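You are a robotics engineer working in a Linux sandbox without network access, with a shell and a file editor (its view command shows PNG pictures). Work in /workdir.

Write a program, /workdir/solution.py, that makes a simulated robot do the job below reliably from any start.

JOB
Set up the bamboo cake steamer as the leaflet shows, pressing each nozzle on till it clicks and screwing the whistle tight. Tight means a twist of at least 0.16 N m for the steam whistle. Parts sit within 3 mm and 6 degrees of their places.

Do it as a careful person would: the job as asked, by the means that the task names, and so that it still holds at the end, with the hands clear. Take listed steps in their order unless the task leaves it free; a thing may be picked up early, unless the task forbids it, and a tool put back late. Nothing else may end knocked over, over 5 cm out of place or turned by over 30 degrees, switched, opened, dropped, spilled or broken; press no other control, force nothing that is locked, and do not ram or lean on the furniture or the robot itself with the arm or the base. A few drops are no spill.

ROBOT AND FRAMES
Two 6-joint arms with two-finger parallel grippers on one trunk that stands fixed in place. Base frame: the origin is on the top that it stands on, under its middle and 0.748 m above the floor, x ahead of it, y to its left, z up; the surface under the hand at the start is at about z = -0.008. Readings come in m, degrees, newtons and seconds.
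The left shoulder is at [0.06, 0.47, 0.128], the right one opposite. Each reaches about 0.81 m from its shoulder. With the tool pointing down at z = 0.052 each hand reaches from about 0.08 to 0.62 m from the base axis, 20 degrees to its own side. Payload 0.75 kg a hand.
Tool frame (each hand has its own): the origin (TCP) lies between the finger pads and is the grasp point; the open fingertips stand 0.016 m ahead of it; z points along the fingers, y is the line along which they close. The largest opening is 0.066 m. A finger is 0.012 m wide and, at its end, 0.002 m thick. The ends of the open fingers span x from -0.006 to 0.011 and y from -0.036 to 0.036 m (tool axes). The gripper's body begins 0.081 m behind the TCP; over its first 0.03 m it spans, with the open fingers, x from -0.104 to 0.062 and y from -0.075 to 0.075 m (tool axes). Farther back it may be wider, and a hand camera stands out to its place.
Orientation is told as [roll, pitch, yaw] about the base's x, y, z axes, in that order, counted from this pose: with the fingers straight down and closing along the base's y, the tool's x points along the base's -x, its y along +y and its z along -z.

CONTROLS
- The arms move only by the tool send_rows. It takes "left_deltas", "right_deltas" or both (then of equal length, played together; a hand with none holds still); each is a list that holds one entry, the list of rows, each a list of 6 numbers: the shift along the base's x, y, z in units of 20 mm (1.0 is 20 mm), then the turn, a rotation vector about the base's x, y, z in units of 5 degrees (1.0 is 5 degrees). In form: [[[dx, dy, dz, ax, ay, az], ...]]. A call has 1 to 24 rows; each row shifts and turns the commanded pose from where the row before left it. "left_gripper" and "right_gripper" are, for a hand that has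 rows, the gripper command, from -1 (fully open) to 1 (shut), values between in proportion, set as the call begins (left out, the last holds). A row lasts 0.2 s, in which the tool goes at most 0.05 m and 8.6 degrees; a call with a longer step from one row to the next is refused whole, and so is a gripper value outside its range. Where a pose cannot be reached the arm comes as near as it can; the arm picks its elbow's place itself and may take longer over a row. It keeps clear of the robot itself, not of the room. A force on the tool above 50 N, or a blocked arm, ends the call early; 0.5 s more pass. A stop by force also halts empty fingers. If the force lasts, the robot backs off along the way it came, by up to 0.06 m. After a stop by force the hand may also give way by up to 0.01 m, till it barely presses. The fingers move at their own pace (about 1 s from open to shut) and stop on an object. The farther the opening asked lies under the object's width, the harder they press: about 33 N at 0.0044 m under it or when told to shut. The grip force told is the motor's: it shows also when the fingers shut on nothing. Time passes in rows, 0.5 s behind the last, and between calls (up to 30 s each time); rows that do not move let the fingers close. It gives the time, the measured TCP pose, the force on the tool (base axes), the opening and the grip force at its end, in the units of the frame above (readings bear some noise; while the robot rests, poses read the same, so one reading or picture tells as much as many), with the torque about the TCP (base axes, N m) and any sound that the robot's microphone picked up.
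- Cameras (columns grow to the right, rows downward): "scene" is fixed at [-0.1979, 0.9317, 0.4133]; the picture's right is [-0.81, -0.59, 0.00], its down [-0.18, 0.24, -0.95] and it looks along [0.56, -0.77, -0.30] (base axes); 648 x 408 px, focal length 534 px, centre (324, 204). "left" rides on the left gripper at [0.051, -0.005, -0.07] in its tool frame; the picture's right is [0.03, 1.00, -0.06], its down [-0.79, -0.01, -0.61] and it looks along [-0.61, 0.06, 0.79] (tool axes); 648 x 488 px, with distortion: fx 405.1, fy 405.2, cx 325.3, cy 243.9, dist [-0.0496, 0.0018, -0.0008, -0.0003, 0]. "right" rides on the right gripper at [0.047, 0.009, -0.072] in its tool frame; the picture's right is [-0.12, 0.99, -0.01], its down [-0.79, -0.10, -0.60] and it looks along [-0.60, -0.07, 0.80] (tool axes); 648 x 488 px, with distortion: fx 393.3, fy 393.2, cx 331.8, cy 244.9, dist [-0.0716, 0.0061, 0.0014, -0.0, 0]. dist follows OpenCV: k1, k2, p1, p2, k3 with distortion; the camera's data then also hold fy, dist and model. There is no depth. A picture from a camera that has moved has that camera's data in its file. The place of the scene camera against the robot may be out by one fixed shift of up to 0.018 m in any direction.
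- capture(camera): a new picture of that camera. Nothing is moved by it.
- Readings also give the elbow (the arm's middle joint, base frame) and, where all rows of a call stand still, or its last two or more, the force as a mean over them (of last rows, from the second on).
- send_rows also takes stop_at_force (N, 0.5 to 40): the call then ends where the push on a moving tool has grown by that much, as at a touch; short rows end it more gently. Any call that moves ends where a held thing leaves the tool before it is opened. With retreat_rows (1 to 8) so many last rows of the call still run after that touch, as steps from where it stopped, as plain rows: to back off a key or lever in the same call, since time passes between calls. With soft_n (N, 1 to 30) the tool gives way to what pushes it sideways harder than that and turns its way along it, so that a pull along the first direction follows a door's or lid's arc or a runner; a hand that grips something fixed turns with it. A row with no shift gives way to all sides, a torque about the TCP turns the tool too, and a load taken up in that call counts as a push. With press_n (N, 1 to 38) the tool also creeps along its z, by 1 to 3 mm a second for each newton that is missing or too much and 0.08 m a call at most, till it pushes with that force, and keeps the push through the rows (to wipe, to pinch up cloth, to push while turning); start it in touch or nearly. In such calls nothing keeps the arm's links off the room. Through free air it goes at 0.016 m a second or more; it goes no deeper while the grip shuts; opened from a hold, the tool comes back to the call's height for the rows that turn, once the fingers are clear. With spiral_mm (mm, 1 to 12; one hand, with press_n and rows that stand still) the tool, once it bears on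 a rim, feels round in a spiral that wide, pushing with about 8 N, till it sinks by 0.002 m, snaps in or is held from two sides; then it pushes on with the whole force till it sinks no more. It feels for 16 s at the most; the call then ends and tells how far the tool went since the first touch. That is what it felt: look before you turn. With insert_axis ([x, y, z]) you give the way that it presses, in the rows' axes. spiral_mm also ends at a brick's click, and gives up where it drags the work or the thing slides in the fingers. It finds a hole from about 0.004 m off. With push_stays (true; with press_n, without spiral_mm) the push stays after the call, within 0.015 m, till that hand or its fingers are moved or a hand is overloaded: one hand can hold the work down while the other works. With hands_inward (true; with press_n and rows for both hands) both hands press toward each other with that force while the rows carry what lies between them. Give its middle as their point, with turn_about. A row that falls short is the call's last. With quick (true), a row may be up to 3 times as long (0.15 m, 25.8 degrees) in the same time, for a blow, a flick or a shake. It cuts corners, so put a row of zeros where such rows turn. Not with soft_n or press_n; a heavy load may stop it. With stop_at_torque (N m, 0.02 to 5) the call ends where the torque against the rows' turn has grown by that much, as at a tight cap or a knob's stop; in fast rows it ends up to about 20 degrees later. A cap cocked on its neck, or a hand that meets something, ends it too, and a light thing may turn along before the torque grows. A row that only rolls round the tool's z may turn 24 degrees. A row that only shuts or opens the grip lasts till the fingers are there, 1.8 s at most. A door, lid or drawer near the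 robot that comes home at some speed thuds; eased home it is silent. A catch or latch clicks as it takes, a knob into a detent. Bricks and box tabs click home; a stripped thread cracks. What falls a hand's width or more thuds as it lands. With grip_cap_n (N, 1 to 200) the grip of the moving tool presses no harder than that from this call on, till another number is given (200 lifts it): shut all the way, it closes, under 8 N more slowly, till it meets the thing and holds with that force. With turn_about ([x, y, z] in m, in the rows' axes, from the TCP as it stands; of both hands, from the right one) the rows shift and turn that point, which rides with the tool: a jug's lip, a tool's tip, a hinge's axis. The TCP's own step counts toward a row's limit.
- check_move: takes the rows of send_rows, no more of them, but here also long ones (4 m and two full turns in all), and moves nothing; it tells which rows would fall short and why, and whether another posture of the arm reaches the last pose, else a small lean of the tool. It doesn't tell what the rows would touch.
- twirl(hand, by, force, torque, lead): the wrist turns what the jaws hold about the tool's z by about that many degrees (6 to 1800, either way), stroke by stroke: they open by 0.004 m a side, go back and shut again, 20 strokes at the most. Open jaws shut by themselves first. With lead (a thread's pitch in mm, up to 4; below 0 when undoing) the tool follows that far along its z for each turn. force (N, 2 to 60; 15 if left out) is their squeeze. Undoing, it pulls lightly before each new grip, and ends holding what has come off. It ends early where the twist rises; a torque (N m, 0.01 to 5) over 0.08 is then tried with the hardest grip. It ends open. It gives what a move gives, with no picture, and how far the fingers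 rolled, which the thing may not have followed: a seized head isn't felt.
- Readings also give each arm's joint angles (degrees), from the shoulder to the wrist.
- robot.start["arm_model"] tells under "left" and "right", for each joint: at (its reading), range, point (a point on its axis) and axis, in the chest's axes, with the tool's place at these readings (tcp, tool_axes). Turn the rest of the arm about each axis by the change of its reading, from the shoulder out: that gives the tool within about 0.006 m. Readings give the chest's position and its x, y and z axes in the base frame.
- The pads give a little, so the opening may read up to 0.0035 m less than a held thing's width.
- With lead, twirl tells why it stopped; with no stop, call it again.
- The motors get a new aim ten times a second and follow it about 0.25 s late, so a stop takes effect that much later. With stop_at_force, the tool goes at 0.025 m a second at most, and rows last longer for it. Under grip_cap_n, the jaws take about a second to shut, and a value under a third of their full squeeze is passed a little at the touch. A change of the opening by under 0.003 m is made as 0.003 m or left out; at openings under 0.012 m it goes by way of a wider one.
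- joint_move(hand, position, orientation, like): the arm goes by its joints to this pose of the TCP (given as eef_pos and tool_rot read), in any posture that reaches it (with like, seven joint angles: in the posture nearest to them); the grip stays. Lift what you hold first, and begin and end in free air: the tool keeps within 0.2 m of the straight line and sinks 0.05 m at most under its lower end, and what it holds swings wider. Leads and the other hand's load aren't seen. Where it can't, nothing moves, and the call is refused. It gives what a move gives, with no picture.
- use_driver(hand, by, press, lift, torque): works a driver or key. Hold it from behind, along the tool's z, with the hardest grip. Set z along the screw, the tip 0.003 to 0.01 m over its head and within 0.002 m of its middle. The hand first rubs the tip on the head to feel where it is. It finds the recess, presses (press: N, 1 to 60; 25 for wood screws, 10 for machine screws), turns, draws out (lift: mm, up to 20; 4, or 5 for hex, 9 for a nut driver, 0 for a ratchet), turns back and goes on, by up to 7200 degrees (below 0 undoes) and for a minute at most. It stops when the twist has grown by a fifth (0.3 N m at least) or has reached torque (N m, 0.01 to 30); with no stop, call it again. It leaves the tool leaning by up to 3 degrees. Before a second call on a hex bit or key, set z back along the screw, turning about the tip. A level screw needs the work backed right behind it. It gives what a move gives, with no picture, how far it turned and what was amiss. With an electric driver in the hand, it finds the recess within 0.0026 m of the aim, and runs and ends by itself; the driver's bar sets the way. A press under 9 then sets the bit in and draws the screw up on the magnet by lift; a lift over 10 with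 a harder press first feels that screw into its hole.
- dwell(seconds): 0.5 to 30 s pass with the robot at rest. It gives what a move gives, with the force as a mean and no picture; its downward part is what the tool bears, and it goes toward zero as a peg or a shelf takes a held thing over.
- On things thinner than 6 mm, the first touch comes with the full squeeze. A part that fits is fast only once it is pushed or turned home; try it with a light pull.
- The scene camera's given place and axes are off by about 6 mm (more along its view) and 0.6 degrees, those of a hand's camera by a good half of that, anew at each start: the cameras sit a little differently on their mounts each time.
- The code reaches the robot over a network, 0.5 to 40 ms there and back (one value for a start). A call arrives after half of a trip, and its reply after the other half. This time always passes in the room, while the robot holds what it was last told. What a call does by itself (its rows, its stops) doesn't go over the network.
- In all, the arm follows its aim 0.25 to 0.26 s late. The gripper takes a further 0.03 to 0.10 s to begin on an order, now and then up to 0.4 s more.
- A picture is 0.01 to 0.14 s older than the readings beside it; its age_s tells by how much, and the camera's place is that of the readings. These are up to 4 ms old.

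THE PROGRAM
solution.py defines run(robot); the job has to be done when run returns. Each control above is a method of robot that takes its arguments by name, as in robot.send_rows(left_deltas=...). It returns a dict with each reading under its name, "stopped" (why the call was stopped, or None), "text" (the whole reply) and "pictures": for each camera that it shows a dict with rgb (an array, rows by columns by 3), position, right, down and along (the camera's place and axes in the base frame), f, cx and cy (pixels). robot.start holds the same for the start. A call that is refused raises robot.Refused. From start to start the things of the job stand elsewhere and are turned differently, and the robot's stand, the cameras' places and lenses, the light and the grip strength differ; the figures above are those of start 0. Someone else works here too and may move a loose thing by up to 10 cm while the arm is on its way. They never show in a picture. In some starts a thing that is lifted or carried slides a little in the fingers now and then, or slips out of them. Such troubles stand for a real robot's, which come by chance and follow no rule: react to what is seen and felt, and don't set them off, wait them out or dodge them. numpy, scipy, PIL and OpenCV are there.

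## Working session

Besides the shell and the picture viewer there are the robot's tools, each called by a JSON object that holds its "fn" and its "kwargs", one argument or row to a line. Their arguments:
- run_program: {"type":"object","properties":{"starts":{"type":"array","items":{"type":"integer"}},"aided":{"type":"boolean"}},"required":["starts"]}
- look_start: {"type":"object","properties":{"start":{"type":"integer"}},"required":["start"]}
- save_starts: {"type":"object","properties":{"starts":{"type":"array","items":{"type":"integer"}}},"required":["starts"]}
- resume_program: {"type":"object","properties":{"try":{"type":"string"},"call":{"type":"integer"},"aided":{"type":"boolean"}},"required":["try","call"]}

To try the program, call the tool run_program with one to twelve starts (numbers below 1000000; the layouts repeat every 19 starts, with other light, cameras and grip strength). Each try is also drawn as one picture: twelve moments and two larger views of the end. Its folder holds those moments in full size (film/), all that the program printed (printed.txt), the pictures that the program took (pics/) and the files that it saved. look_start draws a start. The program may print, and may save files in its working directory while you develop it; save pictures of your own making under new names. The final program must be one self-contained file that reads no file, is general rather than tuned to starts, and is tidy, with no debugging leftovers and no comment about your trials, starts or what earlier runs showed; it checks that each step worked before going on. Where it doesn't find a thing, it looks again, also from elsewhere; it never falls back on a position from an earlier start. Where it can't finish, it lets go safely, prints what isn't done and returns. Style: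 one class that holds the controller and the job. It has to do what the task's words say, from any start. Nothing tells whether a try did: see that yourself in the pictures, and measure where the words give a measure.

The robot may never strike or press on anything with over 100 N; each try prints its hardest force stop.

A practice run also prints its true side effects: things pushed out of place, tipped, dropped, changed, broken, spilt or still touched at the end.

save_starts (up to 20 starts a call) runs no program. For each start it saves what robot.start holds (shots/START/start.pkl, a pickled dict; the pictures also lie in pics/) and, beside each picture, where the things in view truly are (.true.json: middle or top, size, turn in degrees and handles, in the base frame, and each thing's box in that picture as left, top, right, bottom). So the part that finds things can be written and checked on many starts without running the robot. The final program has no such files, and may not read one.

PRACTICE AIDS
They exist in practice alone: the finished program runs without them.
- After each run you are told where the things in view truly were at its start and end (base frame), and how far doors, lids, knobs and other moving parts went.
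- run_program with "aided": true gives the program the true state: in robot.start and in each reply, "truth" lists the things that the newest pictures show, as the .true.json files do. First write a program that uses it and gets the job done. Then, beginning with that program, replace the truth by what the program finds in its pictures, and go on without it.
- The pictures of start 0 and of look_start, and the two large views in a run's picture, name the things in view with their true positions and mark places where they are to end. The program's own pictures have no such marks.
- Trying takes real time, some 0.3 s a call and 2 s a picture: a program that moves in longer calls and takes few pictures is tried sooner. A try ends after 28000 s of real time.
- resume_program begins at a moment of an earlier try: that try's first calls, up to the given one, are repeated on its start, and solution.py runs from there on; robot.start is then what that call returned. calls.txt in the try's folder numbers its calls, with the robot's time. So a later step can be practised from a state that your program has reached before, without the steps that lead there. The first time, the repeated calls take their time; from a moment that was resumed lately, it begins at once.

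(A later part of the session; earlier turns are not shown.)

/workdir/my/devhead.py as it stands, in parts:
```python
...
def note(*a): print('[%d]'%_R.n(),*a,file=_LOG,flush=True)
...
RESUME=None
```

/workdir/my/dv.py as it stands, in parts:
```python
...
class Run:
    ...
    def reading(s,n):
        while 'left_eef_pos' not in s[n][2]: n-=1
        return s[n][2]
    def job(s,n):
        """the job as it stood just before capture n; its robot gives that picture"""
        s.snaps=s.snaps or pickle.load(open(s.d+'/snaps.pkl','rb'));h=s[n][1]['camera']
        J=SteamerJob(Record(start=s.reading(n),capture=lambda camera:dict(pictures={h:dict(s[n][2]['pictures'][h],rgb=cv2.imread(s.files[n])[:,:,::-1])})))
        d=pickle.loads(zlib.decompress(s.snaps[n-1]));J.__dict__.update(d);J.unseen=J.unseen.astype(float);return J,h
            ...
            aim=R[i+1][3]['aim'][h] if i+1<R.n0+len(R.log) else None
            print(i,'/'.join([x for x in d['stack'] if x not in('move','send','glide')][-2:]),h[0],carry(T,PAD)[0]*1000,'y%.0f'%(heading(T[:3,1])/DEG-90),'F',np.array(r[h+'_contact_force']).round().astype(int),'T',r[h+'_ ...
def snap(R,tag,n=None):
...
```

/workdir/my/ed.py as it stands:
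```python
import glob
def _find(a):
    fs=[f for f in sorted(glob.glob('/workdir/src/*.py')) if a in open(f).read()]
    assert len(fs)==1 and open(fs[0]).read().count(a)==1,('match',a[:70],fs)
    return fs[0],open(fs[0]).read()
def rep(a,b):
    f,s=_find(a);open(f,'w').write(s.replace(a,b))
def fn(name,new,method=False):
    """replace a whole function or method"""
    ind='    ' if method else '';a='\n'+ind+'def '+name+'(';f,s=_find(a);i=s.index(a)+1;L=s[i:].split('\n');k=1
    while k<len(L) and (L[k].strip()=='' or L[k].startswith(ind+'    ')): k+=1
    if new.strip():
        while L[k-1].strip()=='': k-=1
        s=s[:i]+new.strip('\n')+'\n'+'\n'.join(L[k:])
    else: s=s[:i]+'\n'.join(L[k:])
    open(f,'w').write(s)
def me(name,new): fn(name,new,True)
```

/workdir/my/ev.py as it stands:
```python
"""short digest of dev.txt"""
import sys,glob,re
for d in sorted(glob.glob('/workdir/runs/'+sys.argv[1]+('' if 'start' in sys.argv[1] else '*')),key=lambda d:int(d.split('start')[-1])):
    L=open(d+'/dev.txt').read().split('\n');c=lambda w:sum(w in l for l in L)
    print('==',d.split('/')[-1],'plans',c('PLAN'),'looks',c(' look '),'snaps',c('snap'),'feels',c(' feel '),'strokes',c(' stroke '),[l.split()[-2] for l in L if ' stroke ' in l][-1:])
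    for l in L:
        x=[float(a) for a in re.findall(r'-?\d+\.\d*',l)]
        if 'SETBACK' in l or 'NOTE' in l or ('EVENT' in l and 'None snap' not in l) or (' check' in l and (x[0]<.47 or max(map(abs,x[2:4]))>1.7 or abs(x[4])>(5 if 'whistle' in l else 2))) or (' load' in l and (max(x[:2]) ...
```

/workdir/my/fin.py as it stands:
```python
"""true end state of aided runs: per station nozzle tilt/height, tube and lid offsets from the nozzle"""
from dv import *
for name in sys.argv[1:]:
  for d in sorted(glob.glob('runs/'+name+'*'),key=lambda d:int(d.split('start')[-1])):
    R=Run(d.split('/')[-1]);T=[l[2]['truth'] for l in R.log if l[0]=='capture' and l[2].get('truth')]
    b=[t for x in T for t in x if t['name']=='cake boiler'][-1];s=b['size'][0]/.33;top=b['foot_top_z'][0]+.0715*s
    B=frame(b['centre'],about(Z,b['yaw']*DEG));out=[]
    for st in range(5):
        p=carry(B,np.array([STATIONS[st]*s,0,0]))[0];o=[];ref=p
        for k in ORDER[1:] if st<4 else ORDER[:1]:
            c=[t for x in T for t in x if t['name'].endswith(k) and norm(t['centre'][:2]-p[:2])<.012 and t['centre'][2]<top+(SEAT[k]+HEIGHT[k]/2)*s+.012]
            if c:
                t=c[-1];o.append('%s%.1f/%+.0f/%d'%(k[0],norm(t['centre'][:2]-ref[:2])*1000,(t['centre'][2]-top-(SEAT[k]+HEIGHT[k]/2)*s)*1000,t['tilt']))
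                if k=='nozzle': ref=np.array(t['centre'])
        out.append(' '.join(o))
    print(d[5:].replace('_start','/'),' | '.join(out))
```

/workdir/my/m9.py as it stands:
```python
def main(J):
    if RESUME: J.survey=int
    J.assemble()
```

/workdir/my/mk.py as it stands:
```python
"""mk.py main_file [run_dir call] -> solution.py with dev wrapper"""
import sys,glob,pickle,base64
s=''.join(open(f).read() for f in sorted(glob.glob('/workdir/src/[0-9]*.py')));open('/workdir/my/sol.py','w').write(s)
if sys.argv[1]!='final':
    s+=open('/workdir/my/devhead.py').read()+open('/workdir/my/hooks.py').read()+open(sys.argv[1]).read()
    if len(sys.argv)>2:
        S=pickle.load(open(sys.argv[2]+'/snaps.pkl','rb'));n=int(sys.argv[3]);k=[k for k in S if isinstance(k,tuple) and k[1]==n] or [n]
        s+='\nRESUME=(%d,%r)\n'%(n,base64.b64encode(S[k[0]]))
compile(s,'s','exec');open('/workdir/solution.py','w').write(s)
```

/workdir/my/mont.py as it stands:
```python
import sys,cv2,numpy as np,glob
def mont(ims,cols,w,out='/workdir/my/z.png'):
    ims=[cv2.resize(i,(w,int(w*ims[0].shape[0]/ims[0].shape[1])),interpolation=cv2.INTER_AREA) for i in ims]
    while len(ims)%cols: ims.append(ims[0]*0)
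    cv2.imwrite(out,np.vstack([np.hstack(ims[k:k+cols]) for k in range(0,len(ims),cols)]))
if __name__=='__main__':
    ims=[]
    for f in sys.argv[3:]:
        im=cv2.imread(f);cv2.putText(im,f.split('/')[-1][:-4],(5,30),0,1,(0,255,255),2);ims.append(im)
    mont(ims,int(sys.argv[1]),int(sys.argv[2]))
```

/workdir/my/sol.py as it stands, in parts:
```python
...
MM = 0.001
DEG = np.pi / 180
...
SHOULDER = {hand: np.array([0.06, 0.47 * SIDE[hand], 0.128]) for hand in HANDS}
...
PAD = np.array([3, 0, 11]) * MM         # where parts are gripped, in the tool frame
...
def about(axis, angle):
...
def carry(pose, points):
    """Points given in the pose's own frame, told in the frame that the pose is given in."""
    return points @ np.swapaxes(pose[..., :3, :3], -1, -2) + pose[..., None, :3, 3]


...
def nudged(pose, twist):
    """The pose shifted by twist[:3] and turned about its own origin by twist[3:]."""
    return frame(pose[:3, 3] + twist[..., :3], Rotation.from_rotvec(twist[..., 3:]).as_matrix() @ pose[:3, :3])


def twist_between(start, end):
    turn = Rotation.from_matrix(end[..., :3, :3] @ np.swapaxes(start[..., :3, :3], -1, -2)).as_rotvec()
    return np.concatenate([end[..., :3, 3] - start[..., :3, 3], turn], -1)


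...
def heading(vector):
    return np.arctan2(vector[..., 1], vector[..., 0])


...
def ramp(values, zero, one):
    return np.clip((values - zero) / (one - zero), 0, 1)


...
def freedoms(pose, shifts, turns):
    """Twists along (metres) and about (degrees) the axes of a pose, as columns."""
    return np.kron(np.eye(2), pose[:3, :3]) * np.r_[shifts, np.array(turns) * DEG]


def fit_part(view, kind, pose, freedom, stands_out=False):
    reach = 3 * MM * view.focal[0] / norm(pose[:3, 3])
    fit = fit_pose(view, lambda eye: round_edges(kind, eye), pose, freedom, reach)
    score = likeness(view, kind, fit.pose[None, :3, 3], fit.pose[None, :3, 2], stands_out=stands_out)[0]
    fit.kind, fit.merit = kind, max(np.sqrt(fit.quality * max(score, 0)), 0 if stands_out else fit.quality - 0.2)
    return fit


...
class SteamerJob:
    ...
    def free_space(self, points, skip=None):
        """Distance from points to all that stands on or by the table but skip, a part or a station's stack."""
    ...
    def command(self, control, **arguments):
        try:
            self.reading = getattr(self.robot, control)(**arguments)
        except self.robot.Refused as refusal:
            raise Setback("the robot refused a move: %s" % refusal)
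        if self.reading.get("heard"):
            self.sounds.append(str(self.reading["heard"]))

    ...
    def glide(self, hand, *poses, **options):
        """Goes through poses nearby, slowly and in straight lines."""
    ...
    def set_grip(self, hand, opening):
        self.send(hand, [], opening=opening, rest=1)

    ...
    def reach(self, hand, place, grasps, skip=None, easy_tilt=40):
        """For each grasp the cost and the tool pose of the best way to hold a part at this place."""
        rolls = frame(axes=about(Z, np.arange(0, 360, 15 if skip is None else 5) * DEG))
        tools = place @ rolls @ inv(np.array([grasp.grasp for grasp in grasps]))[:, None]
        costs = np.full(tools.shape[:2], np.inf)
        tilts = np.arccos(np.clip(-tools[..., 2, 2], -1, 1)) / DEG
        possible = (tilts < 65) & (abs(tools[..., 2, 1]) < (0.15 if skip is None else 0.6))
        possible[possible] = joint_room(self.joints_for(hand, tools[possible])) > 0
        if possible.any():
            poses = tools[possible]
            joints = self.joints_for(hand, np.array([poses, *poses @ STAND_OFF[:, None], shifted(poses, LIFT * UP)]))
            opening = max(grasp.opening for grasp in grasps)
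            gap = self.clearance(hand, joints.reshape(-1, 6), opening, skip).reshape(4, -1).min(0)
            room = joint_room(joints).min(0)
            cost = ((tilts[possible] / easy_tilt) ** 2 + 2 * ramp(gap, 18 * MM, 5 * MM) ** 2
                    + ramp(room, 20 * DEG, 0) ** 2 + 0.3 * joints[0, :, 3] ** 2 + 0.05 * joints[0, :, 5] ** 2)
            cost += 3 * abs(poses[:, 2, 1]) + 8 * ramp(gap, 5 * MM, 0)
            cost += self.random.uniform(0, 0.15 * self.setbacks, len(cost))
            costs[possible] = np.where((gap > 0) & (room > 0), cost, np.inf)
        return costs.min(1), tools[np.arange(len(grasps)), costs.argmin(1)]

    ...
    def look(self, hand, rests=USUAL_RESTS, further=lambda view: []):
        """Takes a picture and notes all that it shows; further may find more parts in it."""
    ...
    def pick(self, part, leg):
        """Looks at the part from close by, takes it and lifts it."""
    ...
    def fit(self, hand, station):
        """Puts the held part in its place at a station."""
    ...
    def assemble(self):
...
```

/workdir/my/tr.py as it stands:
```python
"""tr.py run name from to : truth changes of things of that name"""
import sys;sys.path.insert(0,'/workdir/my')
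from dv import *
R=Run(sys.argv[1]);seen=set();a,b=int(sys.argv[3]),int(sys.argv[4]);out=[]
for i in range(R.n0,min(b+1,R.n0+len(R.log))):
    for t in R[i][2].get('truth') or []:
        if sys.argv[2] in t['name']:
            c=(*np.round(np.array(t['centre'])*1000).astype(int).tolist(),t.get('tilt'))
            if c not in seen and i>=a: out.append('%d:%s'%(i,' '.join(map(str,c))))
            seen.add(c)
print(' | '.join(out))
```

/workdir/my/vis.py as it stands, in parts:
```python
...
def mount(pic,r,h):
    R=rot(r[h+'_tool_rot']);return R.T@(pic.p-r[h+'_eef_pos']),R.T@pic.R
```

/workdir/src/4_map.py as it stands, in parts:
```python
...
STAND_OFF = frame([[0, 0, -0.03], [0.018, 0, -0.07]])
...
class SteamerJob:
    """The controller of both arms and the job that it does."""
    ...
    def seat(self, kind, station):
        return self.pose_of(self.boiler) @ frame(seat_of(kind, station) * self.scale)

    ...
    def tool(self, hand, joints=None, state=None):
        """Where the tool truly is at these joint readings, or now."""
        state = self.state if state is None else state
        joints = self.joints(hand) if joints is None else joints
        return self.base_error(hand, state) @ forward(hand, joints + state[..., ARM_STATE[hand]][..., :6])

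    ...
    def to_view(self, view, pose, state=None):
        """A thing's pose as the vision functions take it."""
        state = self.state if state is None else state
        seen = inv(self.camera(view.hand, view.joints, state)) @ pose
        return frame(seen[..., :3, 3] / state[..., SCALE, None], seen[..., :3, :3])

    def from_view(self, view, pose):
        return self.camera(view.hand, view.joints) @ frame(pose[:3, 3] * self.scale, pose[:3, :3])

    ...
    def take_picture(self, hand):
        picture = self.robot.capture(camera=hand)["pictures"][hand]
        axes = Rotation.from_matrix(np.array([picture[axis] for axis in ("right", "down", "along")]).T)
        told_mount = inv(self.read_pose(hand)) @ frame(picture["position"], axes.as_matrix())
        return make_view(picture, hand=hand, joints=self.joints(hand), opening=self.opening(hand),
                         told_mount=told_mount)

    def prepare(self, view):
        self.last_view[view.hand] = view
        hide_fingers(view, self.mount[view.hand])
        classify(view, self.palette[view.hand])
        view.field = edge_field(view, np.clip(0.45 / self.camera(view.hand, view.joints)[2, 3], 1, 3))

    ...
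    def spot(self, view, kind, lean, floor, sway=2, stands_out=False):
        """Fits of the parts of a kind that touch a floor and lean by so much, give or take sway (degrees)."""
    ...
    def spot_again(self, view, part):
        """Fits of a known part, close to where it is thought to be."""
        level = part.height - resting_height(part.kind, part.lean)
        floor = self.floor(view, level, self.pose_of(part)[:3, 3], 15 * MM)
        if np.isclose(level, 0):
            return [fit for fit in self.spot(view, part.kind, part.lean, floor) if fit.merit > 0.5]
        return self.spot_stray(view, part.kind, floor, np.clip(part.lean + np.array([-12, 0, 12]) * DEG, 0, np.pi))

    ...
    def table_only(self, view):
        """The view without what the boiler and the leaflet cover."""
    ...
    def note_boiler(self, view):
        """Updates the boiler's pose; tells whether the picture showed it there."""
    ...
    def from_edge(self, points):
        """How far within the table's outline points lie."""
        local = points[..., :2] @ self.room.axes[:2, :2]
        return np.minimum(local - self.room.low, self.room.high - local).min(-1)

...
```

```bash
cd /workdir && cat > my/e8.py <<'E'
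from ed import *
rep('''            return [fit for fit in self.spot(view, part.kind, part.lean, floor) if fit.merit > 0.5]''','''            return self.spot(self.table_only(view), part.kind, part.lean, floor)''')
rep('''            cost += 3 * abs(poses[:, 2, 1]) + 8 * ramp(gap, 5 * MM, 0)
''','''            sight = np.linspace(place[:3, 3], (poses @ STAND_OFF[1] @ self.mount[hand])[:, :3, 3], 12)[3:]
            cost += 3 * abs(poses[:, 2, 1]) + 8 * ramp(gap, 5 * MM, 0)
            cost += 3 * ramp(self.free_space(sight, skip).min(0), 12 * MM, -8 * MM) ** 2
''')
E
cd my && python e8.py && cd .. && python my/mk.py my/m9.py && cat > my/t8.py <<'E'
from dv import *
R=Run('022_start6');J,h=R.job(60)
for p in J.loose:
    if p.kind=='whistle': print(J.state[p.slot]*[1000,1000,1/DEG],p.credit,p.lean/DEG)
v=J.look(h)
for p in J.loose:
    if p.kind=='whistle': print(J.state[p.slot]*[1000,1000,1/DEG],p.credit,p.lean/DEG)
E
python my/t8.py; python my/dv.py o 022_start6 2 500 60 82
```

```text
[ 194.6 -456.7   -0.2] 0.47752511505571094 0.0
[ 186.7 -433.1 -261.7] 1.0829229455310316 96.0
[ 194.6 -456.7   -0.2] 0.47752511505571094 0.0
[ 186.8 -433.3 -261.9] 1.632645736384209 96.0
```

View /workdir/my/z.png

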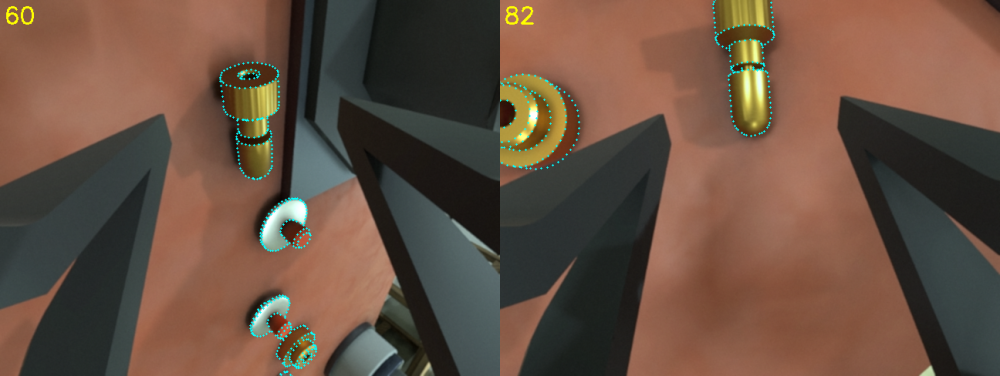

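{"fn": "run_program", "kwargs": {
  "starts": [15,16,17,18,5,7],
  "aided": true
}}

```text
start 15: the program ran to its end; ended at 927 s after 592 calls; force stops 0; side effects: none; picture: runs/024_start15/film.png
truly, at the start (base frame, m): cake boiler middle [0.238, 0.068, 0.041], turned -12.0 degrees; bamboo tube middle [0.417, 0.375, 0.031], turned -86.0 degrees; tube strainer middle [0.147, -0.17, 0.019], turned 36.0 degrees; tube lid middle [0.683, -0.094, 0.011], turned 96.0 degrees; bamboo tube middle [0.352, -0.171, 0.031], turned 170.0 degrees; tube strainer middle [0.392, -0.094, 0.019], turned -169.0 degrees; tube lid middle [0.228, 0.318, 0.011], turned -132.0 degrees; bamboo tube middle [0.258, 0.397, 0.031], turned -86.0 degrees; tube strainer middle [0.427, 0.532, 0.019], turned -155.0 degrees; tube lid middle [0.25, 0.565, 0.011], turned 66.0 degrees; bamboo tube middle [0.327, 0.45, 0.031], turned -157.0 degrees; tube strainer middle [0.58, -0.299, 0.019], turned 180.0 degrees; tube lid middle [0.348, 0.292, 0.011], turned -107.0 degrees; steam nozzle middle [0.41, -0.221, 0.009], turned 65.0 degrees; steam nozzle middle [0.248, 0.241, 0.009], turned -43.0 degrees; steam nozzle middle [0.298, -0.071, 0.009], turned -27.0 degrees
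truly, at the end (base frame, m): cake boiler middle [0.238, 0.068, 0.041], turned -12.0 degrees; bamboo tube middle [0.247, 0.066, 0.114], turned -88.0 degrees; tube lid middle [0.309, 0.054, 0.154], turned 111.0 degrees; bamboo tube middle [0.309, 0.054, 0.114], turned -171.0 degrees; tube lid middle [0.186, 0.079, 0.154], turned -170.0 degrees; bamboo tube middle [0.185, 0.08, 0.115], turned -148.0 degrees; tube lid middle [0.122, 0.093, 0.154], turned -36.0 degrees; bamboo tube middle [0.122, 0.094, 0.114], turned 120.0 degrees; tube lid middle [0.248, 0.065, 0.154], turned -139.0 degrees; steam nozzle middle [0.246, 0.066, 0.081], turned 133.0 degrees; steam nozzle middle [0.121, 0.094, 0.081], turned -69.0 degrees; steam nozzle middle [0.184, 0.08, 0.081], turned 1.0 degrees; steam nozzle middle [0.309, 0.053, 0.081], turned 176.0 degrees; steam whistle middle [0.367, 0.04, 0.104], turned 34.0 degrees
the whistle is tightened to 0.40 N m
trying again: the nozzle slipped out of the fingers
the steamer is set up
calls 592 cpu 111

start 16: the program ran to its end; ended at 798 s after 550 calls; force stops 0; side effects: none; picture: runs/024_start16/film.png
truly, at the start (base frame, m): cake boiler middle [0.398, 0.043, 0.041], turned 88.0 degrees; bamboo tube middle [0.264, -0.335, 0.031], turned -107.0 degrees; tube strainer middle [0.373, 0.464, 0.019], turned 82.0 degrees; tube lid middle [0.251, 0.118, 0.012], turned 109.0 degrees; bamboo tube middle [0.558, 0.291, 0.031], turned 62.0 degrees; tube strainer middle [0.5, 0.389, 0.019], turned -112.0 degrees; tube lid middle [0.217, -0.204, 0.012], turned 134.0 degrees; bamboo tube middle [0.271, -0.118, 0.031], turned 179.0 degrees; tube strainer middle [0.145, 0.149, 0.019], turned -152.0 degrees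; bamboo tube middle [0.411, 0.346, 0.031], turned -166.0 degrees; tube strainer middle [0.302, 0.239, 0.019], turned 29.0 degrees; tube lid middle [0.554, -0.335, 0.012], turned -20.0 degrees; steam nozzle middle [0.423, -0.231, 0.01], turned 125.0 degrees; steam nozzle middle [0.13, -0.096, 0.01], turned 169.0 degrees; steam nozzle middle [0.207, 0.017, 0.01], turned 63.0 degrees; steam nozzle middle [0.413, 0.242, 0.01], turned 179.0 degrees
truly, at the end (base frame, m): cake boiler middle [0.397, 0.043, 0.041], turned 88.0 degrees; bamboo tube middle [0.394, -0.072, 0.111], turned -91.0 degrees; tube lid middle [0.4, 0.113, 0.15], turned 126.0 degrees; bamboo tube middle [0.398, 0.052, 0.111], turned 41.0 degrees; tube lid middle [0.398, 0.053, 0.15], turned 98.0 degrees; bamboo tube middle [0.397, -0.01, 0.111], turned 169.0 degrees; tube lid middle [0.395, -0.072, 0.15], turned -167.0 degrees; bamboo tube middle [0.4, 0.113, 0.111], turned 174.0 degrees; tube lid middle [0.397, -0.01, 0.15], turned 13.0 degrees; steam nozzle middle [0.394, -0.073, 0.079], turned 138.0 degrees; steam nozzle middle [0.396, -0.011, 0.079], turned 142.0 degrees; steam nozzle middle [0.398, 0.051, 0.079], turned 87.0 degrees; steam nozzle middle [0.4, 0.113, 0.079], turned -20.0 degrees; steam whistle middle [0.401, 0.17, 0.102], turned -25.0 degrees
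the whistle is tightened to 0.58 N m
the steamer is set up
calls 550 cpu 86

start 17: the program ran to its end; ended at 1045 s after 657 calls; force stops 0; side effects: none; picture: runs/024_start17/film.png
truly, at the start (base frame, m): cake boiler middle [0.315, -0.144, 0.04], turned 17.0 degrees; bamboo tube middle [0.463, -0.248, 0.03], turned -167.0 degrees; tube strainer middle [0.212, 0.095, 0.018], turned -175.0 degrees; tube lid middle [0.611, -0.351, 0.01], turned -129.0 degrees; bamboo tube middle [0.336, 0.222, 0.03], turned 0.0 degrees; tube strainer middle [0.163, 0.364, 0.018], turned 63.0 degrees; tube lid middle [0.524, 0.382, 0.01], turned 29.0 degrees; bamboo tube middle [0.461, 0.245, 0.03], turned 5.0 degrees; tube strainer middle [0.244, 0.365, 0.018], turned 55.0 degrees; tube lid middle [0.427, -0.434, 0.01], turned -38.0 degrees; bamboo tube middle [0.134, -0.324, 0.03], turned -124.0 degrees; tube strainer middle [0.269, 0.06, 0.018], turned 107.0 degrees; tube lid middle [0.39, 0.057, 0.01], turned 118.0 degrees; steam nozzle middle [0.208, -0.286, 0.008], turned 16.0 degrees; steam nozzle middle [0.369, -0.289, 0.008], turned -109.0 degrees; steam nozzle middle [0.304, -0.336, 0.008], turned -66.0 degrees
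truly, at the end (base frame, m): cake boiler middle [0.315, -0.144, 0.04], turned 17.0 degrees; bamboo tube middle [0.263, -0.16, 0.112], turned -135.0 degrees; tube lid middle [0.263, -0.159, 0.151], turned 54.0 degrees; bamboo tube middle [0.323, -0.141, 0.112], turned -23.0 degrees; tube lid middle [0.385, -0.122, 0.151], turned -23.0 degrees; bamboo tube middle [0.384, -0.123, 0.112], turned -35.0 degrees; tube lid middle [0.202, -0.177, 0.151], turned 19.0 degrees; bamboo tube middle [0.202, -0.178, 0.112], turned -123.0 degrees; tube lid middle [0.323, -0.14, 0.151], turned 110.0 degrees; steam nozzle middle [0.384, -0.123, 0.079], turned -11.0 degrees; steam nozzle middle [0.323, -0.142, 0.079], turned -84.0 degrees; steam nozzle middle [0.263, -0.16, 0.079], turned -35.0 degrees; steam nozzle middle [0.202, -0.179, 0.079], turned -99.0 degrees; steam whistle middle [0.44, -0.106, 0.102], turned 2.0 degrees
trying again: the whistle slipped out of the fingers
the whistle is tightened to 0.40 N m
the steamer is set up
calls 657 cpu 145

start 18: the program ran to its end; ended at 834 s after 565 calls; force stops 0; side effects: none; picture: runs/024_start18/film.png
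truly, at the start (base frame, m): cake boiler middle [0.382, -0.032, 0.041], turned -93.0 degrees; bamboo tube middle [0.453, 0.451, 0.03], turned -65.0 degrees; tube strainer middle [0.215, -0.445, 0.017], turned 122.0 degrees; tube lid middle [0.335, -0.27, 0.009], turned 177.0 degrees; bamboo tube middle [0.282, 0.16, 0.03], turned 29.0 degrees; tube strainer middle [0.126, 0.222, 0.017], turned 96.0 degrees; tube lid middle [0.22, 0.037, 0.009], turned 86.0 degrees; bamboo tube middle [0.483, -0.165, 0.03], turned 65.0 degrees; tube strainer middle [0.212, -0.2, 0.017], turned -54.0 degrees; tube lid middle [0.273, 0.331, 0.009], turned -129.0 degrees; bamboo tube middle [0.427, -0.353, 0.03], turned -6.0 degrees; tube strainer middle [0.208, -0.257, 0.017], turned 84.0 degrees; tube lid middle [0.518, -0.293, 0.009], turned -145.0 degrees; steam nozzle middle [0.231, 0.117, 0.007], turned 148.0 degrees; steam nozzle middle [0.288, -0.396, 0.007], turned -79.0 degrees; steam nozzle middle [0.437, 0.187, 0.007], turned 66.0 degrees
truly, at the end (base frame, m): cake boiler middle [0.382, -0.032, 0.041], turned -94.0 degrees; bamboo tube middle [0.391, 0.094, 0.118], turned -112.0 degrees; tube lid middle [0.382, -0.041, 0.16], turned -160.0 degrees; bamboo tube middle [0.387, 0.026, 0.118], turned 24.0 degrees; tube lid middle [0.386, 0.027, 0.16], turned 104.0 degrees; bamboo tube middle [0.382, -0.041, 0.118], turned 82.0 degrees; tube lid middle [0.391, 0.094, 0.16], turned -143.0 degrees; bamboo tube middle [0.378, -0.108, 0.118], turned 30.0 degrees; tube lid middle [0.378, -0.108, 0.16], turned -109.0 degrees; steam nozzle middle [0.382, -0.041, 0.082], turned 127.0 degrees; steam nozzle middle [0.377, -0.109, 0.082], turned -48.0 degrees; steam nozzle middle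 [0.386, 0.027, 0.082], turned 83.0 degrees; steam nozzle middle [0.39, 0.094, 0.082], turned -177.0 degrees; steam whistle middle [0.373, -0.171, 0.107], turned -6.0 degrees
the whistle is tightened to 0.36 N m
trying again: the nozzle isn't where it was
the steamer is set up
calls 565 cpu 151

start 5: the program ran to its end; ended at 890 s after 588 calls; force stops 0; side effects: none; picture: runs/024_start5/film.png
truly, at the start (base frame, m): cake boiler middle [0.316, 0.061, 0.045], turned -93.0 degrees; bamboo tube middle [0.389, 0.303, 0.034], turned 35.0 degrees; tube strainer middle [0.402, -0.005, 0.022], turned 103.0 degrees; tube lid middle [0.198, 0.062, 0.014], turned 176.0 degrees; bamboo tube middle [0.388, -0.277, 0.034], turned 126.0 degrees; tube strainer middle [0.42, 0.063, 0.022], turned 128.0 degrees; tube lid middle [0.248, -0.344, 0.014], turned 41.0 degrees; bamboo tube middle [0.315, -0.291, 0.034], turned 86.0 degrees; tube strainer middle [0.183, 0.366, 0.022], turned 151.0 degrees; tube lid middle [0.418, -0.21, 0.014], turned 16.0 degrees; bamboo tube middle [0.265, 0.54, 0.034], turned -137.0 degrees; tube strainer middle [0.421, 0.181, 0.022], turned 47.0 degrees; tube lid middle [0.342, 0.408, 0.014], turned -34.0 degrees; steam nozzle middle [0.21, 0.218, 0.012], turned 96.0 degrees; steam nozzle middle [0.227, -0.195, 0.012], turned -70.0 degrees; steam nozzle middle [0.535, -0.15, 0.012], turned -25.0 degrees
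truly, at the end (base frame, m): cake boiler middle [0.316, 0.061, 0.045], turned -93.0 degrees; bamboo tube middle [0.32, 0.117, 0.119], turned 9.0 degrees; tube lid middle [0.32, 0.117, 0.16], turned -84.0 degrees; bamboo tube middle [0.316, 0.051, 0.119], turned 164.0 degrees; tube lid middle [0.313, -0.015, 0.16], turned 68.0 degrees; bamboo tube middle [0.312, -0.014, 0.119], turned 109.0 degrees; tube lid middle [0.315, 0.05, 0.16], turned 46.0 degrees; bamboo tube middle [0.323, 0.183, 0.119], turned 159.0 degrees; tube lid middle [0.323, 0.182, 0.16], turned -67.0 degrees; steam nozzle middle [0.322, 0.183, 0.085], turned 92.0 degrees; steam nozzle middle [0.316, 0.052, 0.085], turned -64.0 degrees; steam nozzle middle [0.319, 0.118, 0.085], turned 36.0 degrees; steam nozzle middle [0.312, -0.013, 0.085], turned -25.0 degrees; steam whistle middle [0.309, -0.074, 0.109], turned -161.0 degrees
the whistle is tightened to 0.36 N m
trying again: the nozzle isn't where it was
the steamer is set up
calls 588 cpu 131

start 7: the program ran to its end; ended at 931 s after 604 calls; force stops 0; side effects: none; picture: runs/024_start7/film.png
truly, at the start (base frame, m): cake boiler middle [0.316, 0.076, 0.035], turned -90.0 degrees; bamboo tube middle [0.295, -0.448, 0.024], turned 22.0 degrees; tube strainer middle [0.323, 0.377, 0.012], turned 176.0 degrees; bamboo tube middle [0.443, 0.489, 0.024], turned 88.0 degrees; tube strainer middle [0.442, 0.296, 0.012], turned -10.0 degrees; tube lid middle [0.232, 0.348, 0.005], turned 100.0 degrees; bamboo tube middle [0.339, -0.182, 0.024], turned -18.0 degrees; tube strainer middle [0.487, 0.358, 0.012], turned 66.0 degrees; tube lid middle [0.391, -0.373, 0.005], turned 123.0 degrees; bamboo tube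 middle [0.606, 0.343, 0.024], turned -20.0 degrees; tube strainer middle [0.188, 0.276, 0.012], turned 4.0 degrees; tube lid middle [0.418, 0.041, 0.005], turned -106.0 degrees; steam nozzle middle [0.233, -0.263, 0.003], turned 70.0 degrees; steam nozzle middle [0.479, -0.304, 0.003], turned -130.0 degrees; steam nozzle middle [0.097, -0.089, 0.003], turned 140.0 degrees; steam nozzle middle [0.055, -0.343, 0.003], turned 127.0 degrees
truly, at the end (base frame, m): cake boiler middle [0.317, 0.076, 0.035], turned -90.0 degrees; bamboo tube middle [0.317, 0.006, 0.106], turned 81.0 degrees; tube lid middle [0.317, 0.068, 0.145], turned 25.0 degrees; bamboo tube middle [0.317, 0.193, 0.106], turned 33.0 degrees; tube lid middle [0.318, 0.193, 0.145], turned 85.0 degrees; bamboo tube middle [0.317, 0.068, 0.106], turned -1.0 degrees; tube lid middle [0.317, 0.006, 0.145], turned 170.0 degrees; bamboo tube middle [0.317, 0.13, 0.106], turned -61.0 degrees; tube lid middle [0.318, 0.129, 0.145], turned -21.0 degrees; steam nozzle middle [0.317, 0.13, 0.073], turned 65.0 degrees; steam nozzle middle [0.317, 0.068, 0.073], turned -75.0 degrees; steam nozzle middle [0.317, 0.193, 0.073], turned 176.0 degrees; steam nozzle middle [0.317, 0.005, 0.073], turned -158.0 degrees; steam whistle middle [0.317, -0.054, 0.096], turned 15.0 degrees
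the whistle is tightened to 0.41 N m
the steamer is set up
calls 604 cpu 118
```

```bash
cd /workdir && python my/ev.py 024 | cut -c1-120; python my/fin.py 024
```

```text
== 024_start5 plans 21 looks 70 snaps 4 feels 1 strokes 5 ['240']
[201] SETBACK the nozzle isn't where it was
[440] check strainer NOTE m0.38 q0.39 [-0.1 0.2 0.3 -0.6 0.3 0. ]
== 024_start7 plans 20 looks 67 snaps 4 feels 5 strokes 5 ['240']
[217] load m0.73 0.73 [ -1.1 0. -1.2 -0. -13.2 -0. ] w 26.9/28.2 tilt 25
== 024_start15 plans 20 looks 68 snaps 4 feels 0 strokes 6 ['240']
[248] EVENT stopped in row 7 (right hand): the held thing left the tool; the commanded pose is now the measured one None
[251] SETBACK the nozzle slipped out of the fingers
[494] check strainer NOTE m0.36 q0.28 [ 1.1 0.5 -0. -0.1 -0.1 -0. ]
[496] check strainer NOTE m0.39 q0.35 [ 0.8 -1.3 0.5 -0. -0.1 -0. ]
[588] check lid NOTE m0.47 q0.36 [ 0.2 1.4 4.2 -4.3 -4. -0. ]
[590] check lid ok m0.62 q0.58 [-1. 1.6 2.1 3.8 2.4 -0. ]
== 024_start16 plans 18 looks 60 snaps 4 feels 1 strokes 4 ['240']
== 024_start17 plans 25 looks 80 snaps 4 feels 1 strokes 5 ['240']
[66] EVENT stopped in row 10 (right hand): the held thing left the tool; the commanded pose is now the measured one None
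[69] SETBACK the whistle slipped out of the fingers
[81] load m0.44 0.70 [ -2.6 -0.4 6.2 0. -17.6 -0.2] w 25.1/26.0 tilt 1
== 024_start18 plans 19 looks 63 snaps 4 feels 0 strokes 6 ['240']
[96] check whistle ok m0.61 q0.66 [-0.6 -0.5 5.1 -0.2 0. -0. ]
[214] SETBACK the nozzle isn't where it was
024/5 n0.6/+0/0 t1.0/-0/0 s1.4/+1/0 l1.4/-0/0 | n0.1/+0/0 t1.4/-0/0 s0.0/+1/0 l1.4/-0/0 | n0.5/+0/0 t1.0/-0/0 s0.0/+1/0 l2.2/-0/0 | n0.4/+0/0 t1.0/-0/0 s1.0/+1/0 l2.2/-0/0 | w0.1/-1/0
024/7 n0.6/-0/0 t0.0/-0/0 s0.0/-0/0 l1.0/-1/0 | n0.6/-0/0 t0.0/-0/0 s1.0/-0/0 l1.4/-1/0 | n0.4/-0/0 t0.0/-0/0 s1.0/-0/0 l0.0/-1/0 | n0.4/-0/0 t1.0/-0/0 s1.4/-0/0 l1.0/-1/0 | w0.4/-1/0
024/15 n1.1/+1/0 t1.0/+1/0 s2.2/+0/0 l1.4/+0/0 | n0.6/+1/2 t1.0/+2/2 s1.4/+1/2 l2.2/+0/2 | n0.4/+1/1 t1.0/+1/1 s1.0/+1/1 l2.2/+0/1 | n0.1/+1/0 t1.0/+1/0 s1.0/+0/0 l1.0/+0/0 | 
024/16 n1.1/+1/0 t1.0/+1/0 s0.0/+1/0 l1.4/+1/0 | n0.9/+1/0 t1.4/+1/0 s1.0/+1/0 l1.4/+1/0 | n0.8/+1/0 t1.0/+1/0 s1.0/+1/0 l2.0/+1/0 | n0.6/+1/0 t0.0/+1/0 s1.0/+1/0 l0.0/+1/0 | w0.7/+1/0
024/17 t0.6/+0/0 s1.2/-0/0 l1.6/-1/0 | n0.6/+0/0 t0.0/+0/0 s1.4/-0/0 l1.0/-1/0 | n0.5/+0/0 t1.0/+0/0 s1.0/-0/0 l2.0/-1/0 | n0.3/+0/0 t0.0/+0/0 s1.0/-0/0 l1.4/-1/0 | 
024/18 t0.4/-0/0 s1.2/-0/0 l0.4/-1/0 | n0.3/-1/0 t1.4/-0/0 s1.0/-0/0 l0.0/-1/0 | n0.6/-1/0 t0.0/-0/0 s0.0/-0/0 l0.0/-1/0 | n0.5/-1/0 t1.4/-0/0 s1.0/-0/0 l1.4/-1/0 | 
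```

```bash
cd /workdir && python my/nz.py 024_start15 | cut -c1-200; grep snap runs/024_start15/dev.txt; python my/dv.py t 024_start15 261 273 l | cut -c1-130;  python my/dv.py t 024_start15 288 302 l | cut -c1-130; python my/tr.py 024_start15 nozzle 200 592 | cut -c1-150 | tail -22
```

```text
024/15 236 r r0.58 az  17 pitch 10 F 36 true 0 tilt [-0.1 -0. ] z0.8 toolturn [ 0.4 -0.7] [ 0.1 -0.3] pad [-0.1 -0.4] [-1.5 -0. ]
024/15 271 r r0.57 az  14 pitch  5 F 23 true 1 tilt [-0.  -1.4] z1.5 toolturn [-0.1 -0.8] [-0.1  0.1] pad [ 3.1 -0.2] [1.  0.2]
024/15 296 r r0.56 az   0 pitch  6 F 14 true 3 tilt [-0.1 -2.6] z1.5 toolturn [ 0.  -0.8] [ 0.1 -0.1] pad [ 1.6 -0.2] [-1.  -0.2]
024/15 323 l r0.39 az   1 pitch  0 F 32 true 0 tilt [-0.1 -0.2] z-0.0 toolturn [ 0.2 -0.1] [0.1 0.9] pad [ 2.4 -0.1] [ 0.2 -0.6]
[236]  EVENT None snap
[271]  EVENT None snap
[296]  EVENT None snap
[323]  EVENT None snap
261 bring/travel r [277.7  34.  154.4] y50 F [-3 -9 -3] T 0.0 w27.2 32 lead [-30.4 -26.   58.6  -2.2 -35.   21.4] 
262 bring/travel r [242.1  64.5 136.8] y57 F [-4 -9 -3] T 0.02 w27.2 31 lead [ 0.2 -0.2 -1.4 -0.1  0.5 -0.2] 
263 fit/bring r [241.8  66.2 118.5] y58 F [ 4 10  2] T -0.03 w27.2 31 lead [ 0.3 -3.4  0.8 -0.3 -0.7  0.1] 
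264 capture
265 fit/insert r [242.   65.9 110.4] y58 F [ 1  2 -1] T -0.01 w27.2 31 lead [ 0.2 -2.6 -0.7 -0.   0.2  0.2] 
266 insert/settle r [242.2  65.9 100.8] y58 F [1 2 2] T -0.01 w27.2 32 lead [ 0.  -0.4 -0.4  0.2  0.   0.1] 
267 insert/lower r [242.5  66.8  93.9] y58 F [0 0 8] T 0.04 w27.2 31 lead [-0.  -0.3 -0.1  0.2  0.  -0.1] 
268 lower/bear r [242.5  66.8  94. ] y58 F [0 2 5] T -0.01 w27.2 31 lead [-0.  -0.8 -0.3  0.3 -0.  -0.1] 
269 press/bear r [242.7  67.1  93.7] y58 F [ 2  4 11] T 0.02 w27.2 32 lead [ 0.1  0.2  0.2  0.   0.1 -0.1] 
270 press/bear r [242.1  66.6  91.5] y58 F [ 2  6 17] T -0.02 w27.2 31 lead [-0.   1.2  0.4  0.   0.5 -0. ] 
271 press/bear r [241.1  65.1  85.2] y58 F [ 4  9 23] T 0.0 w27.2 31 lead [-0.1  2.2  0.4 -0.1  0.9 -0.1] {'heard': 'snap'}
272 press/bear r [241.1  65.   85. ] y58 F [-1  1 23] T 0.03 w27.2 31 lead [-0.1  3.2  0.8 -0.1  0.8 -0.1] 
273 press/bear r [241.2  65.2  84.7] y58 F [ 2  8 31] T -0.01 w27.2 32 lead [-0.1  4.2  1.3 -0.2  0.7 -0.1] 
288 fit/insert r [176.   78.5 107.9] y78 F [2 8 1] T -0.02 w27.5 31 lead [-0.1 -2.8 -0.1  0.  -0.3 -0. ] 
289 insert/settle r [178.7  77.8 101.3] y78 F [1 6 2] T 0.02 w27.5 31 lead [-0.1 -1.8 -0.3  0.1 -0.1 -0. ] 
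290 insert/lower r [178.6  78.3  95.3] y78 F [1 5 3] T -0.01 w27.5 31 lead [-0.1 -1.1 -0.2  0.1  0.   0.1] 
291 insert/lower r [178.6  78.3  94.8] y78 F [ 0 -1  2] T -0.02 w27.5 32 lead [-0.1 -0.8 -0.2  0.2 -0.1  0.2] 
292 insert/lower r [178.6  79.7  92.6] y78 F [1 4 5] T 0.03 w27.5 31 lead [-0.1 -0.6 -0.   0.2  0.   0.2] 
293 insert/lower r [178.7  79.5  91.8] y78 F [0 1 8] T 0.01 w27.5 32 lead [-0.1 -0.4  0.2  0.1  0.2 -0. ] 
294 lower/bear r [178.7  79.5  91.8] y78 F [0 0 5] T -0.01 w27.5 32 lead [-0.1 -0.8 -0.   0.3  0.1 -0.1] 
295 press/bear r [178.5  79.4  90.9] y78 F [ 0  4 10] T 0.01 w27.2 32 lead [-0.1  0.1  0.5  0.1  0.2 -0. ] 
296 press/bear r [178.1  76.9  86. ] y78 F [ 0  3 14] T 0.01 w27.2 31 lead [-0.1  1.4  0.1  0.1  0.8 -0.1] {'heard': 'snap'}
297 press/bear r [177.9  76.8  85.5] y78 F [ 2  8 23] T 0.02 w27.2 32 lead [-0.1  2.7  0.7 -0.   0.6 -0.1] 
298 press/bear r [177.9  76.9  85.1] y78 F [ 0  0 26] T -0.04 w27.2 32 lead [-0.1  3.8  0.9 -0.1  0.6 -0.1] 
299 press/relax r [177.9  76.8  85.5] y78 F [0 6 9] T -0.03 w27.2 31 lead [-0.1 -0.6  0.  -0.1  0.  -0.1] 
300 withdraw/set_grip r [177.7  76.9  85.6] y78 F [0 2 1] T 0.01 w39.1 0 lead [-0.1 -0.5 -0.1 -0.1  0.2 -0. ] 
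301 fit/withdraw r [172.8  53.7 152.2] y78 F [1 8 2] T -0.02 w39.4 0 lead [-0.1 -2.8 -0.  -0.1  0.2 -0. ] 
302 capture
247:410 -222 9 0 | 260:409 -223 45 0 | 261:282 35 146 1 | 262:247 65 128 1 | 263:246 66 109 1 | 265:247 67 102 0 | 266:247 67 92 0 | 267:247 67 86 4 |
```

```bash
cd /workdir && cat > my/nz2.py <<'E'
from dv import *
rows=[]
for name in sys.argv[1:]:
  for d in sorted(glob.glob('runs/'+name+'*')):
    R=Run(d.split('/')[-1])
    for i in range(R.n0+1,R.n0+len(R.log)):
        if R[i][2].get('heard')=='snap' and 'press' in R[i][3]['stack'] and not R[i][2]['stopped']:
            c=next(j for j in range(i,i+25) if R[j][0]=='capture');s=next(j for j in range(i,0,-1) if 'press' not in R[j][3]['stack']);e_=next(j for j in range(i,i+25) if 'relax' in R[j][3]['stack'])
            J,h=R.job(c);v=J.take_picture(h);J.prepare(v);J.note_boiler(v)
            def T(n): J.reading=R.reading(n);return J.tool(h)
            st=min(range(4),key=lambda s:norm((J.seat('nozzle',s)-T(i))[:2,3]));seat=J.seat('nozzle',st);seen=J.to_view(v,seat)
            f=fit_part(v,'nozzle',seen,freedoms(seen,[3*MM]*3,[8,8,0]));e=twist_between(seat,J.from_view(v,f.pose))
            A=about(Z,heading(T(s)[:3,1])-np.pi/2);pad=lambda n:(carry(T(n),PAD)[0]-seat[:3,3])@A*1000
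            tr=[min([t for t in R[n][2].get('truth') or [] if 'nozzle' in t['name'] and norm(t['centre']-seat[:3,3])<.025],key=lambda t:0,default={}).get('tilt') for n in range(c,R.n0+len(R.log)) if R[n][0]=='capture'];tr=[t for t in tr if t is not None] or [None]
            rows.append((norm(e[3:5]),'%s %d r%.2f'%(d[5:].replace('_start','/'),i,norm((T(s)[:3,3]-SHOULDER[h])[:2])),'F',[round(R[n][2][h+'_contact_force'][2]) for n in range(i-1,e_)],'true',tr[0],tr[-1],'tilt',(e[3:]@A/DEG)[:2],'dx',np.array([pad(n)[0]-pad(s)[0] for n in (i,e_-1)]),'dz',np.array([pad(n)[2]-pad(i)[2] for n in (i-1,e_-1,e_)])))
print(len(rows))
for r in sorted(rows,key=lambda r:-r[0])[:24]: print(*r[1:])
E
python my/nz2.py 022 023 024
```

```text
71
024/15 296 r0.56 F [10, 14, 23, 26] true 3 2 tilt [-0.  -2.6] dx [-2.6 -2.7] dz [ 4.9 -0.9 -0.5]
024/15 271 r0.57 F [17, 23, 23, 31] true 1 1 tilt [-0.1 -1.4] dx [-2.1 -2. ] dz [ 6.3 -0.5 -0.1]
024/5 257 r0.58 F [38, 40, 35] true 1 0 tilt [-0.8 -0.6] dx [-0.3 -0.3] dz [0.8 0.1 1. ]
022/1 258 r0.60 F [36, 40, 33] true 1 0 tilt [-0.2 -0.8] dx [-1.5 -1.6] dz [ 1.4 -0.2  0.7]
023/14 226 r0.60 F [28, 34, 43] true 0 0 tilt [0.2 0.8] dx [1.3 1.3] dz [ 2.2 -0.2  0.3]
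023/10 229 r0.61 F [20, 31, 32] true 1 0 tilt [-0.6 -0. ] dx [-1.2 -1.2] dz [ 1.6  0.  -0. ]
023/13 214 r0.51 F [22, 32, 34] true 0 0 tilt [0.2 0.4] dx [-0.6 -0.6] dz [ 4.4 -0.1  0.1]
023/14 259 r0.34 F [23, 31, 39] true 0 0 tilt [ 0.  -0.3] dx [-0.5 -0.5] dz [ 2.1  0.  -0.1]
023/13 339 r0.48 F [22, 25, 30] true 0 0 tilt [-0.2  0.2] dx [-0.2 -0.1] dz [ 4.  -0.2 -0. ]
024/17 243 r0.38 F [23, 24, 34] true 0 0 tilt [ 0.3 -0.1] dx [-0.6 -0.6] dz [ 4.   0.1 -0.2]
023/14 283 r0.37 F [25, 27, 34] true 0 0 tilt [-0.2 -0.2] dx [-0.8 -0.8] dz [ 5.1  0.  -0.2]
024/17 267 r0.43 F [23, 24, 40] true 0 0 tilt [ 0.2 -0. ] dx [-1.8 -1.8] dz [ 4.1  0.  -0.3]
023/10 326 r0.43 F [16, 18, 26] true 0 0 tilt [-0.2 -0.1] dx [-0.1 -0.3] dz [ 1.7 -0.7 -0.8]
023/9 221 r0.53 F [13, 18, 24] true 0 0 tilt [ 0.1 -0.2] dx [-0.1 -0.1] dz [ 4.3 -0.2  0. ]
022/5 270 r0.45 F [14, 18, 29] true 0 0 tilt [-0.2 -0.1] dx [-1.3 -1.4] dz [ 5.5  0.1 -0.3]
023/14 331 r0.35 F [22, 23, 28] true None None tilt [-0.  -0.2] dx [-0.9 -0.9] dz [ 5.4 -1.  -1.1]
022/7 306 r0.59 F [17, 23, 30] true 0 0 tilt [-0.1 -0.2] dx [-3.5 -3.5] dz [ 5.1 -0.2 -0.1]
024/18 199 r0.48 F [11, 16, 24] true 0 0 tilt [0.2 0.1] dx [-0.3 -0.3] dz [ 4.4 -0.5 -0.2]
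023/11 304 r0.49 F [14, 22, 26] true 0 0 tilt [-0.2 -0.1] dx [-0.2 -0.2] dz [4.9 0.  0. ]
024/17 219 r0.34 F [23, 32, 32] true None None tilt [ 0.2 -0. ] dx [-2.6 -2.6] dz [ 4.2  0.  -0.1]
024/15 323 r0.39 F [22, 32, 30] true 0 0 tilt [-0.1 -0.2] dx [-2.2 -2.2] dz [4. 0. 0.]
024/17 291 r0.49 F [19, 27, 27] true 0 0 tilt [ 0.1 -0.1] dx [-1.4 -1.3] dz [ 4.6  0.  -0.4]
022/2 289 r0.44 F [23, 33, 32] true 0 0 tilt [0.  0.2] dx [-0.6 -0.6] dz [ 4.7  0.  -0.1]
024/7 231 r0.54 F [23, 28, 40] true 0 0 tilt [0.1 0.2] dx [ 0.1 -0. ] dz [ 3.8 -0.2 -0. ]
```

```bash
cd /workdir && grep -h "held thing" runs/021_start3/dev.txt | cut -c1-60; grep -l "held thing" runs/*/dev.txt; python my/dv.py t 024_start17 64 67 | cut -c1-120; n=$(grep -h "held thing" runs/021_start3/dev.txt | head -1 | sed 's/\[\([0-9]*\)\].*/\1/'); python my/dv.py t 021_start3 $((n-3)) $n | cut -c1-130; for r in runs/02[1-4]*; do awk -v r=$r '/ load m/{gsub(/[][]/," "); if (($5>2||$5<-2||$7>2||$7<-2)) print r,$0}' $r/dev.txt; done | tr -s ' ' | cut -c1-110
```

```text
[67]  EVENT stopped in row 5 (left hand): the held thing lef
runs/021_start1/dev.txt
runs/021_start3/dev.txt
runs/022_start5/dev.txt
runs/023_start14/dev.txt
runs/024_start15/dev.txt
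runs/024_start17/dev.txt
64 pick/set_grip r [ 203.  -378.3    5.6] y83 F [0 1 5] T 0.01 w16.7 32  
65 supply/pick r [ 203.2 -378.4   44.9] y83 F [ 1  1 -4] T -0.02 w16.7 33  
66 bring/travel r [ 181.3 -334.3  114.9] y-250 F [-1  0  0] T -0.01 w0.0 26  {'stopped': 'stopped in row 10 (right hand)
67 travel/regain_aims l [299.3 520.6 248.4] y9 F [1 0 0] T 0.01 w65.9 0  
64 pick/settle l [538.7 279.9   9.7] y-34 F [ 1 -1  1] T -0.01 w45.0 0  
65 pick/set_grip l [538.8 280.4   9.5] y-34 F [-2  1  1] T -0.01 w29.0 31  
66 supply/pick l [538.4 280.3  45.7] y-34 F [ 0  0 -4] T -0.02 w29.0 31  
67 bring/travel l [435.2 242.6 110.7] y-46 F [ 1 -2  1] T 0.01 w0.0 21  {'stopped': 'stopped in row 5 (left hand): the held thing 
runs/021_start1 531 load m0.40 0.80 3.4 -0. -2.6 -0. 1. 0. w 30.4/32.1 tilt 0
runs/021_start1 540 load m0.54 0.82 -2.4 0.1 3.6 -0. -17.5 0. w 30.4/32.1 tilt 1
runs/022_start5 347 load m0.77 0.76 -1.4 0. 3.3 -0. -6.5 0. w 28.1/29.5 tilt 0
runs/022_start5 373 load m0.36 0.74 0.1 0.1 -5.3 -0. 0.7 -0. w 28.2/29.5 tilt 6
runs/022_start7 266 load m0.83 0.83 -2.9 -0. -2.4 0. -12.1 -0. w 26.9/28.3 tilt 15
runs/024_start17 81 load m0.44 0.70 -2.6 -0.4 6.2 0. -17.6 -0.2 w 25.1/26.0 tilt 1
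```

```bash
cd /workdir && cat > my/m10.py <<'E'
def main(J):
    rng=np.random.default_rng(int(abs(J.reading['left_eef_pos'][0])*1e4));todo={'nozzle':1,'tube':1,'strainer':1,'lid':1};pick=SteamerJob.pick
    def pick2(J,part,leg):
        pick(J,part,leg);h=leg.hand
        if todo.get(part.kind) and not RESUME and J.from_edge(J.tool(h)[:3,3])>.12:
            todo[part.kind]-=1;T=J.tool(h)
            J.glide(h,nudged(T,np.r_[0,0,rng.uniform(.01,.06),T[:3,1]*rng.choice([-1,1])*rng.uniform(10,28)*DEG]))
            J.set_grip(h,leg.hold.width+.012);J.command('dwell',seconds=1.0);note('INJECT',part.kind);J.set_grip(h,0)
    SteamerJob.pick=pick2
    if RESUME: J.survey=int
    J.assemble()
E
python my/mk.py my/m10.py
```

```text
(no output)
```

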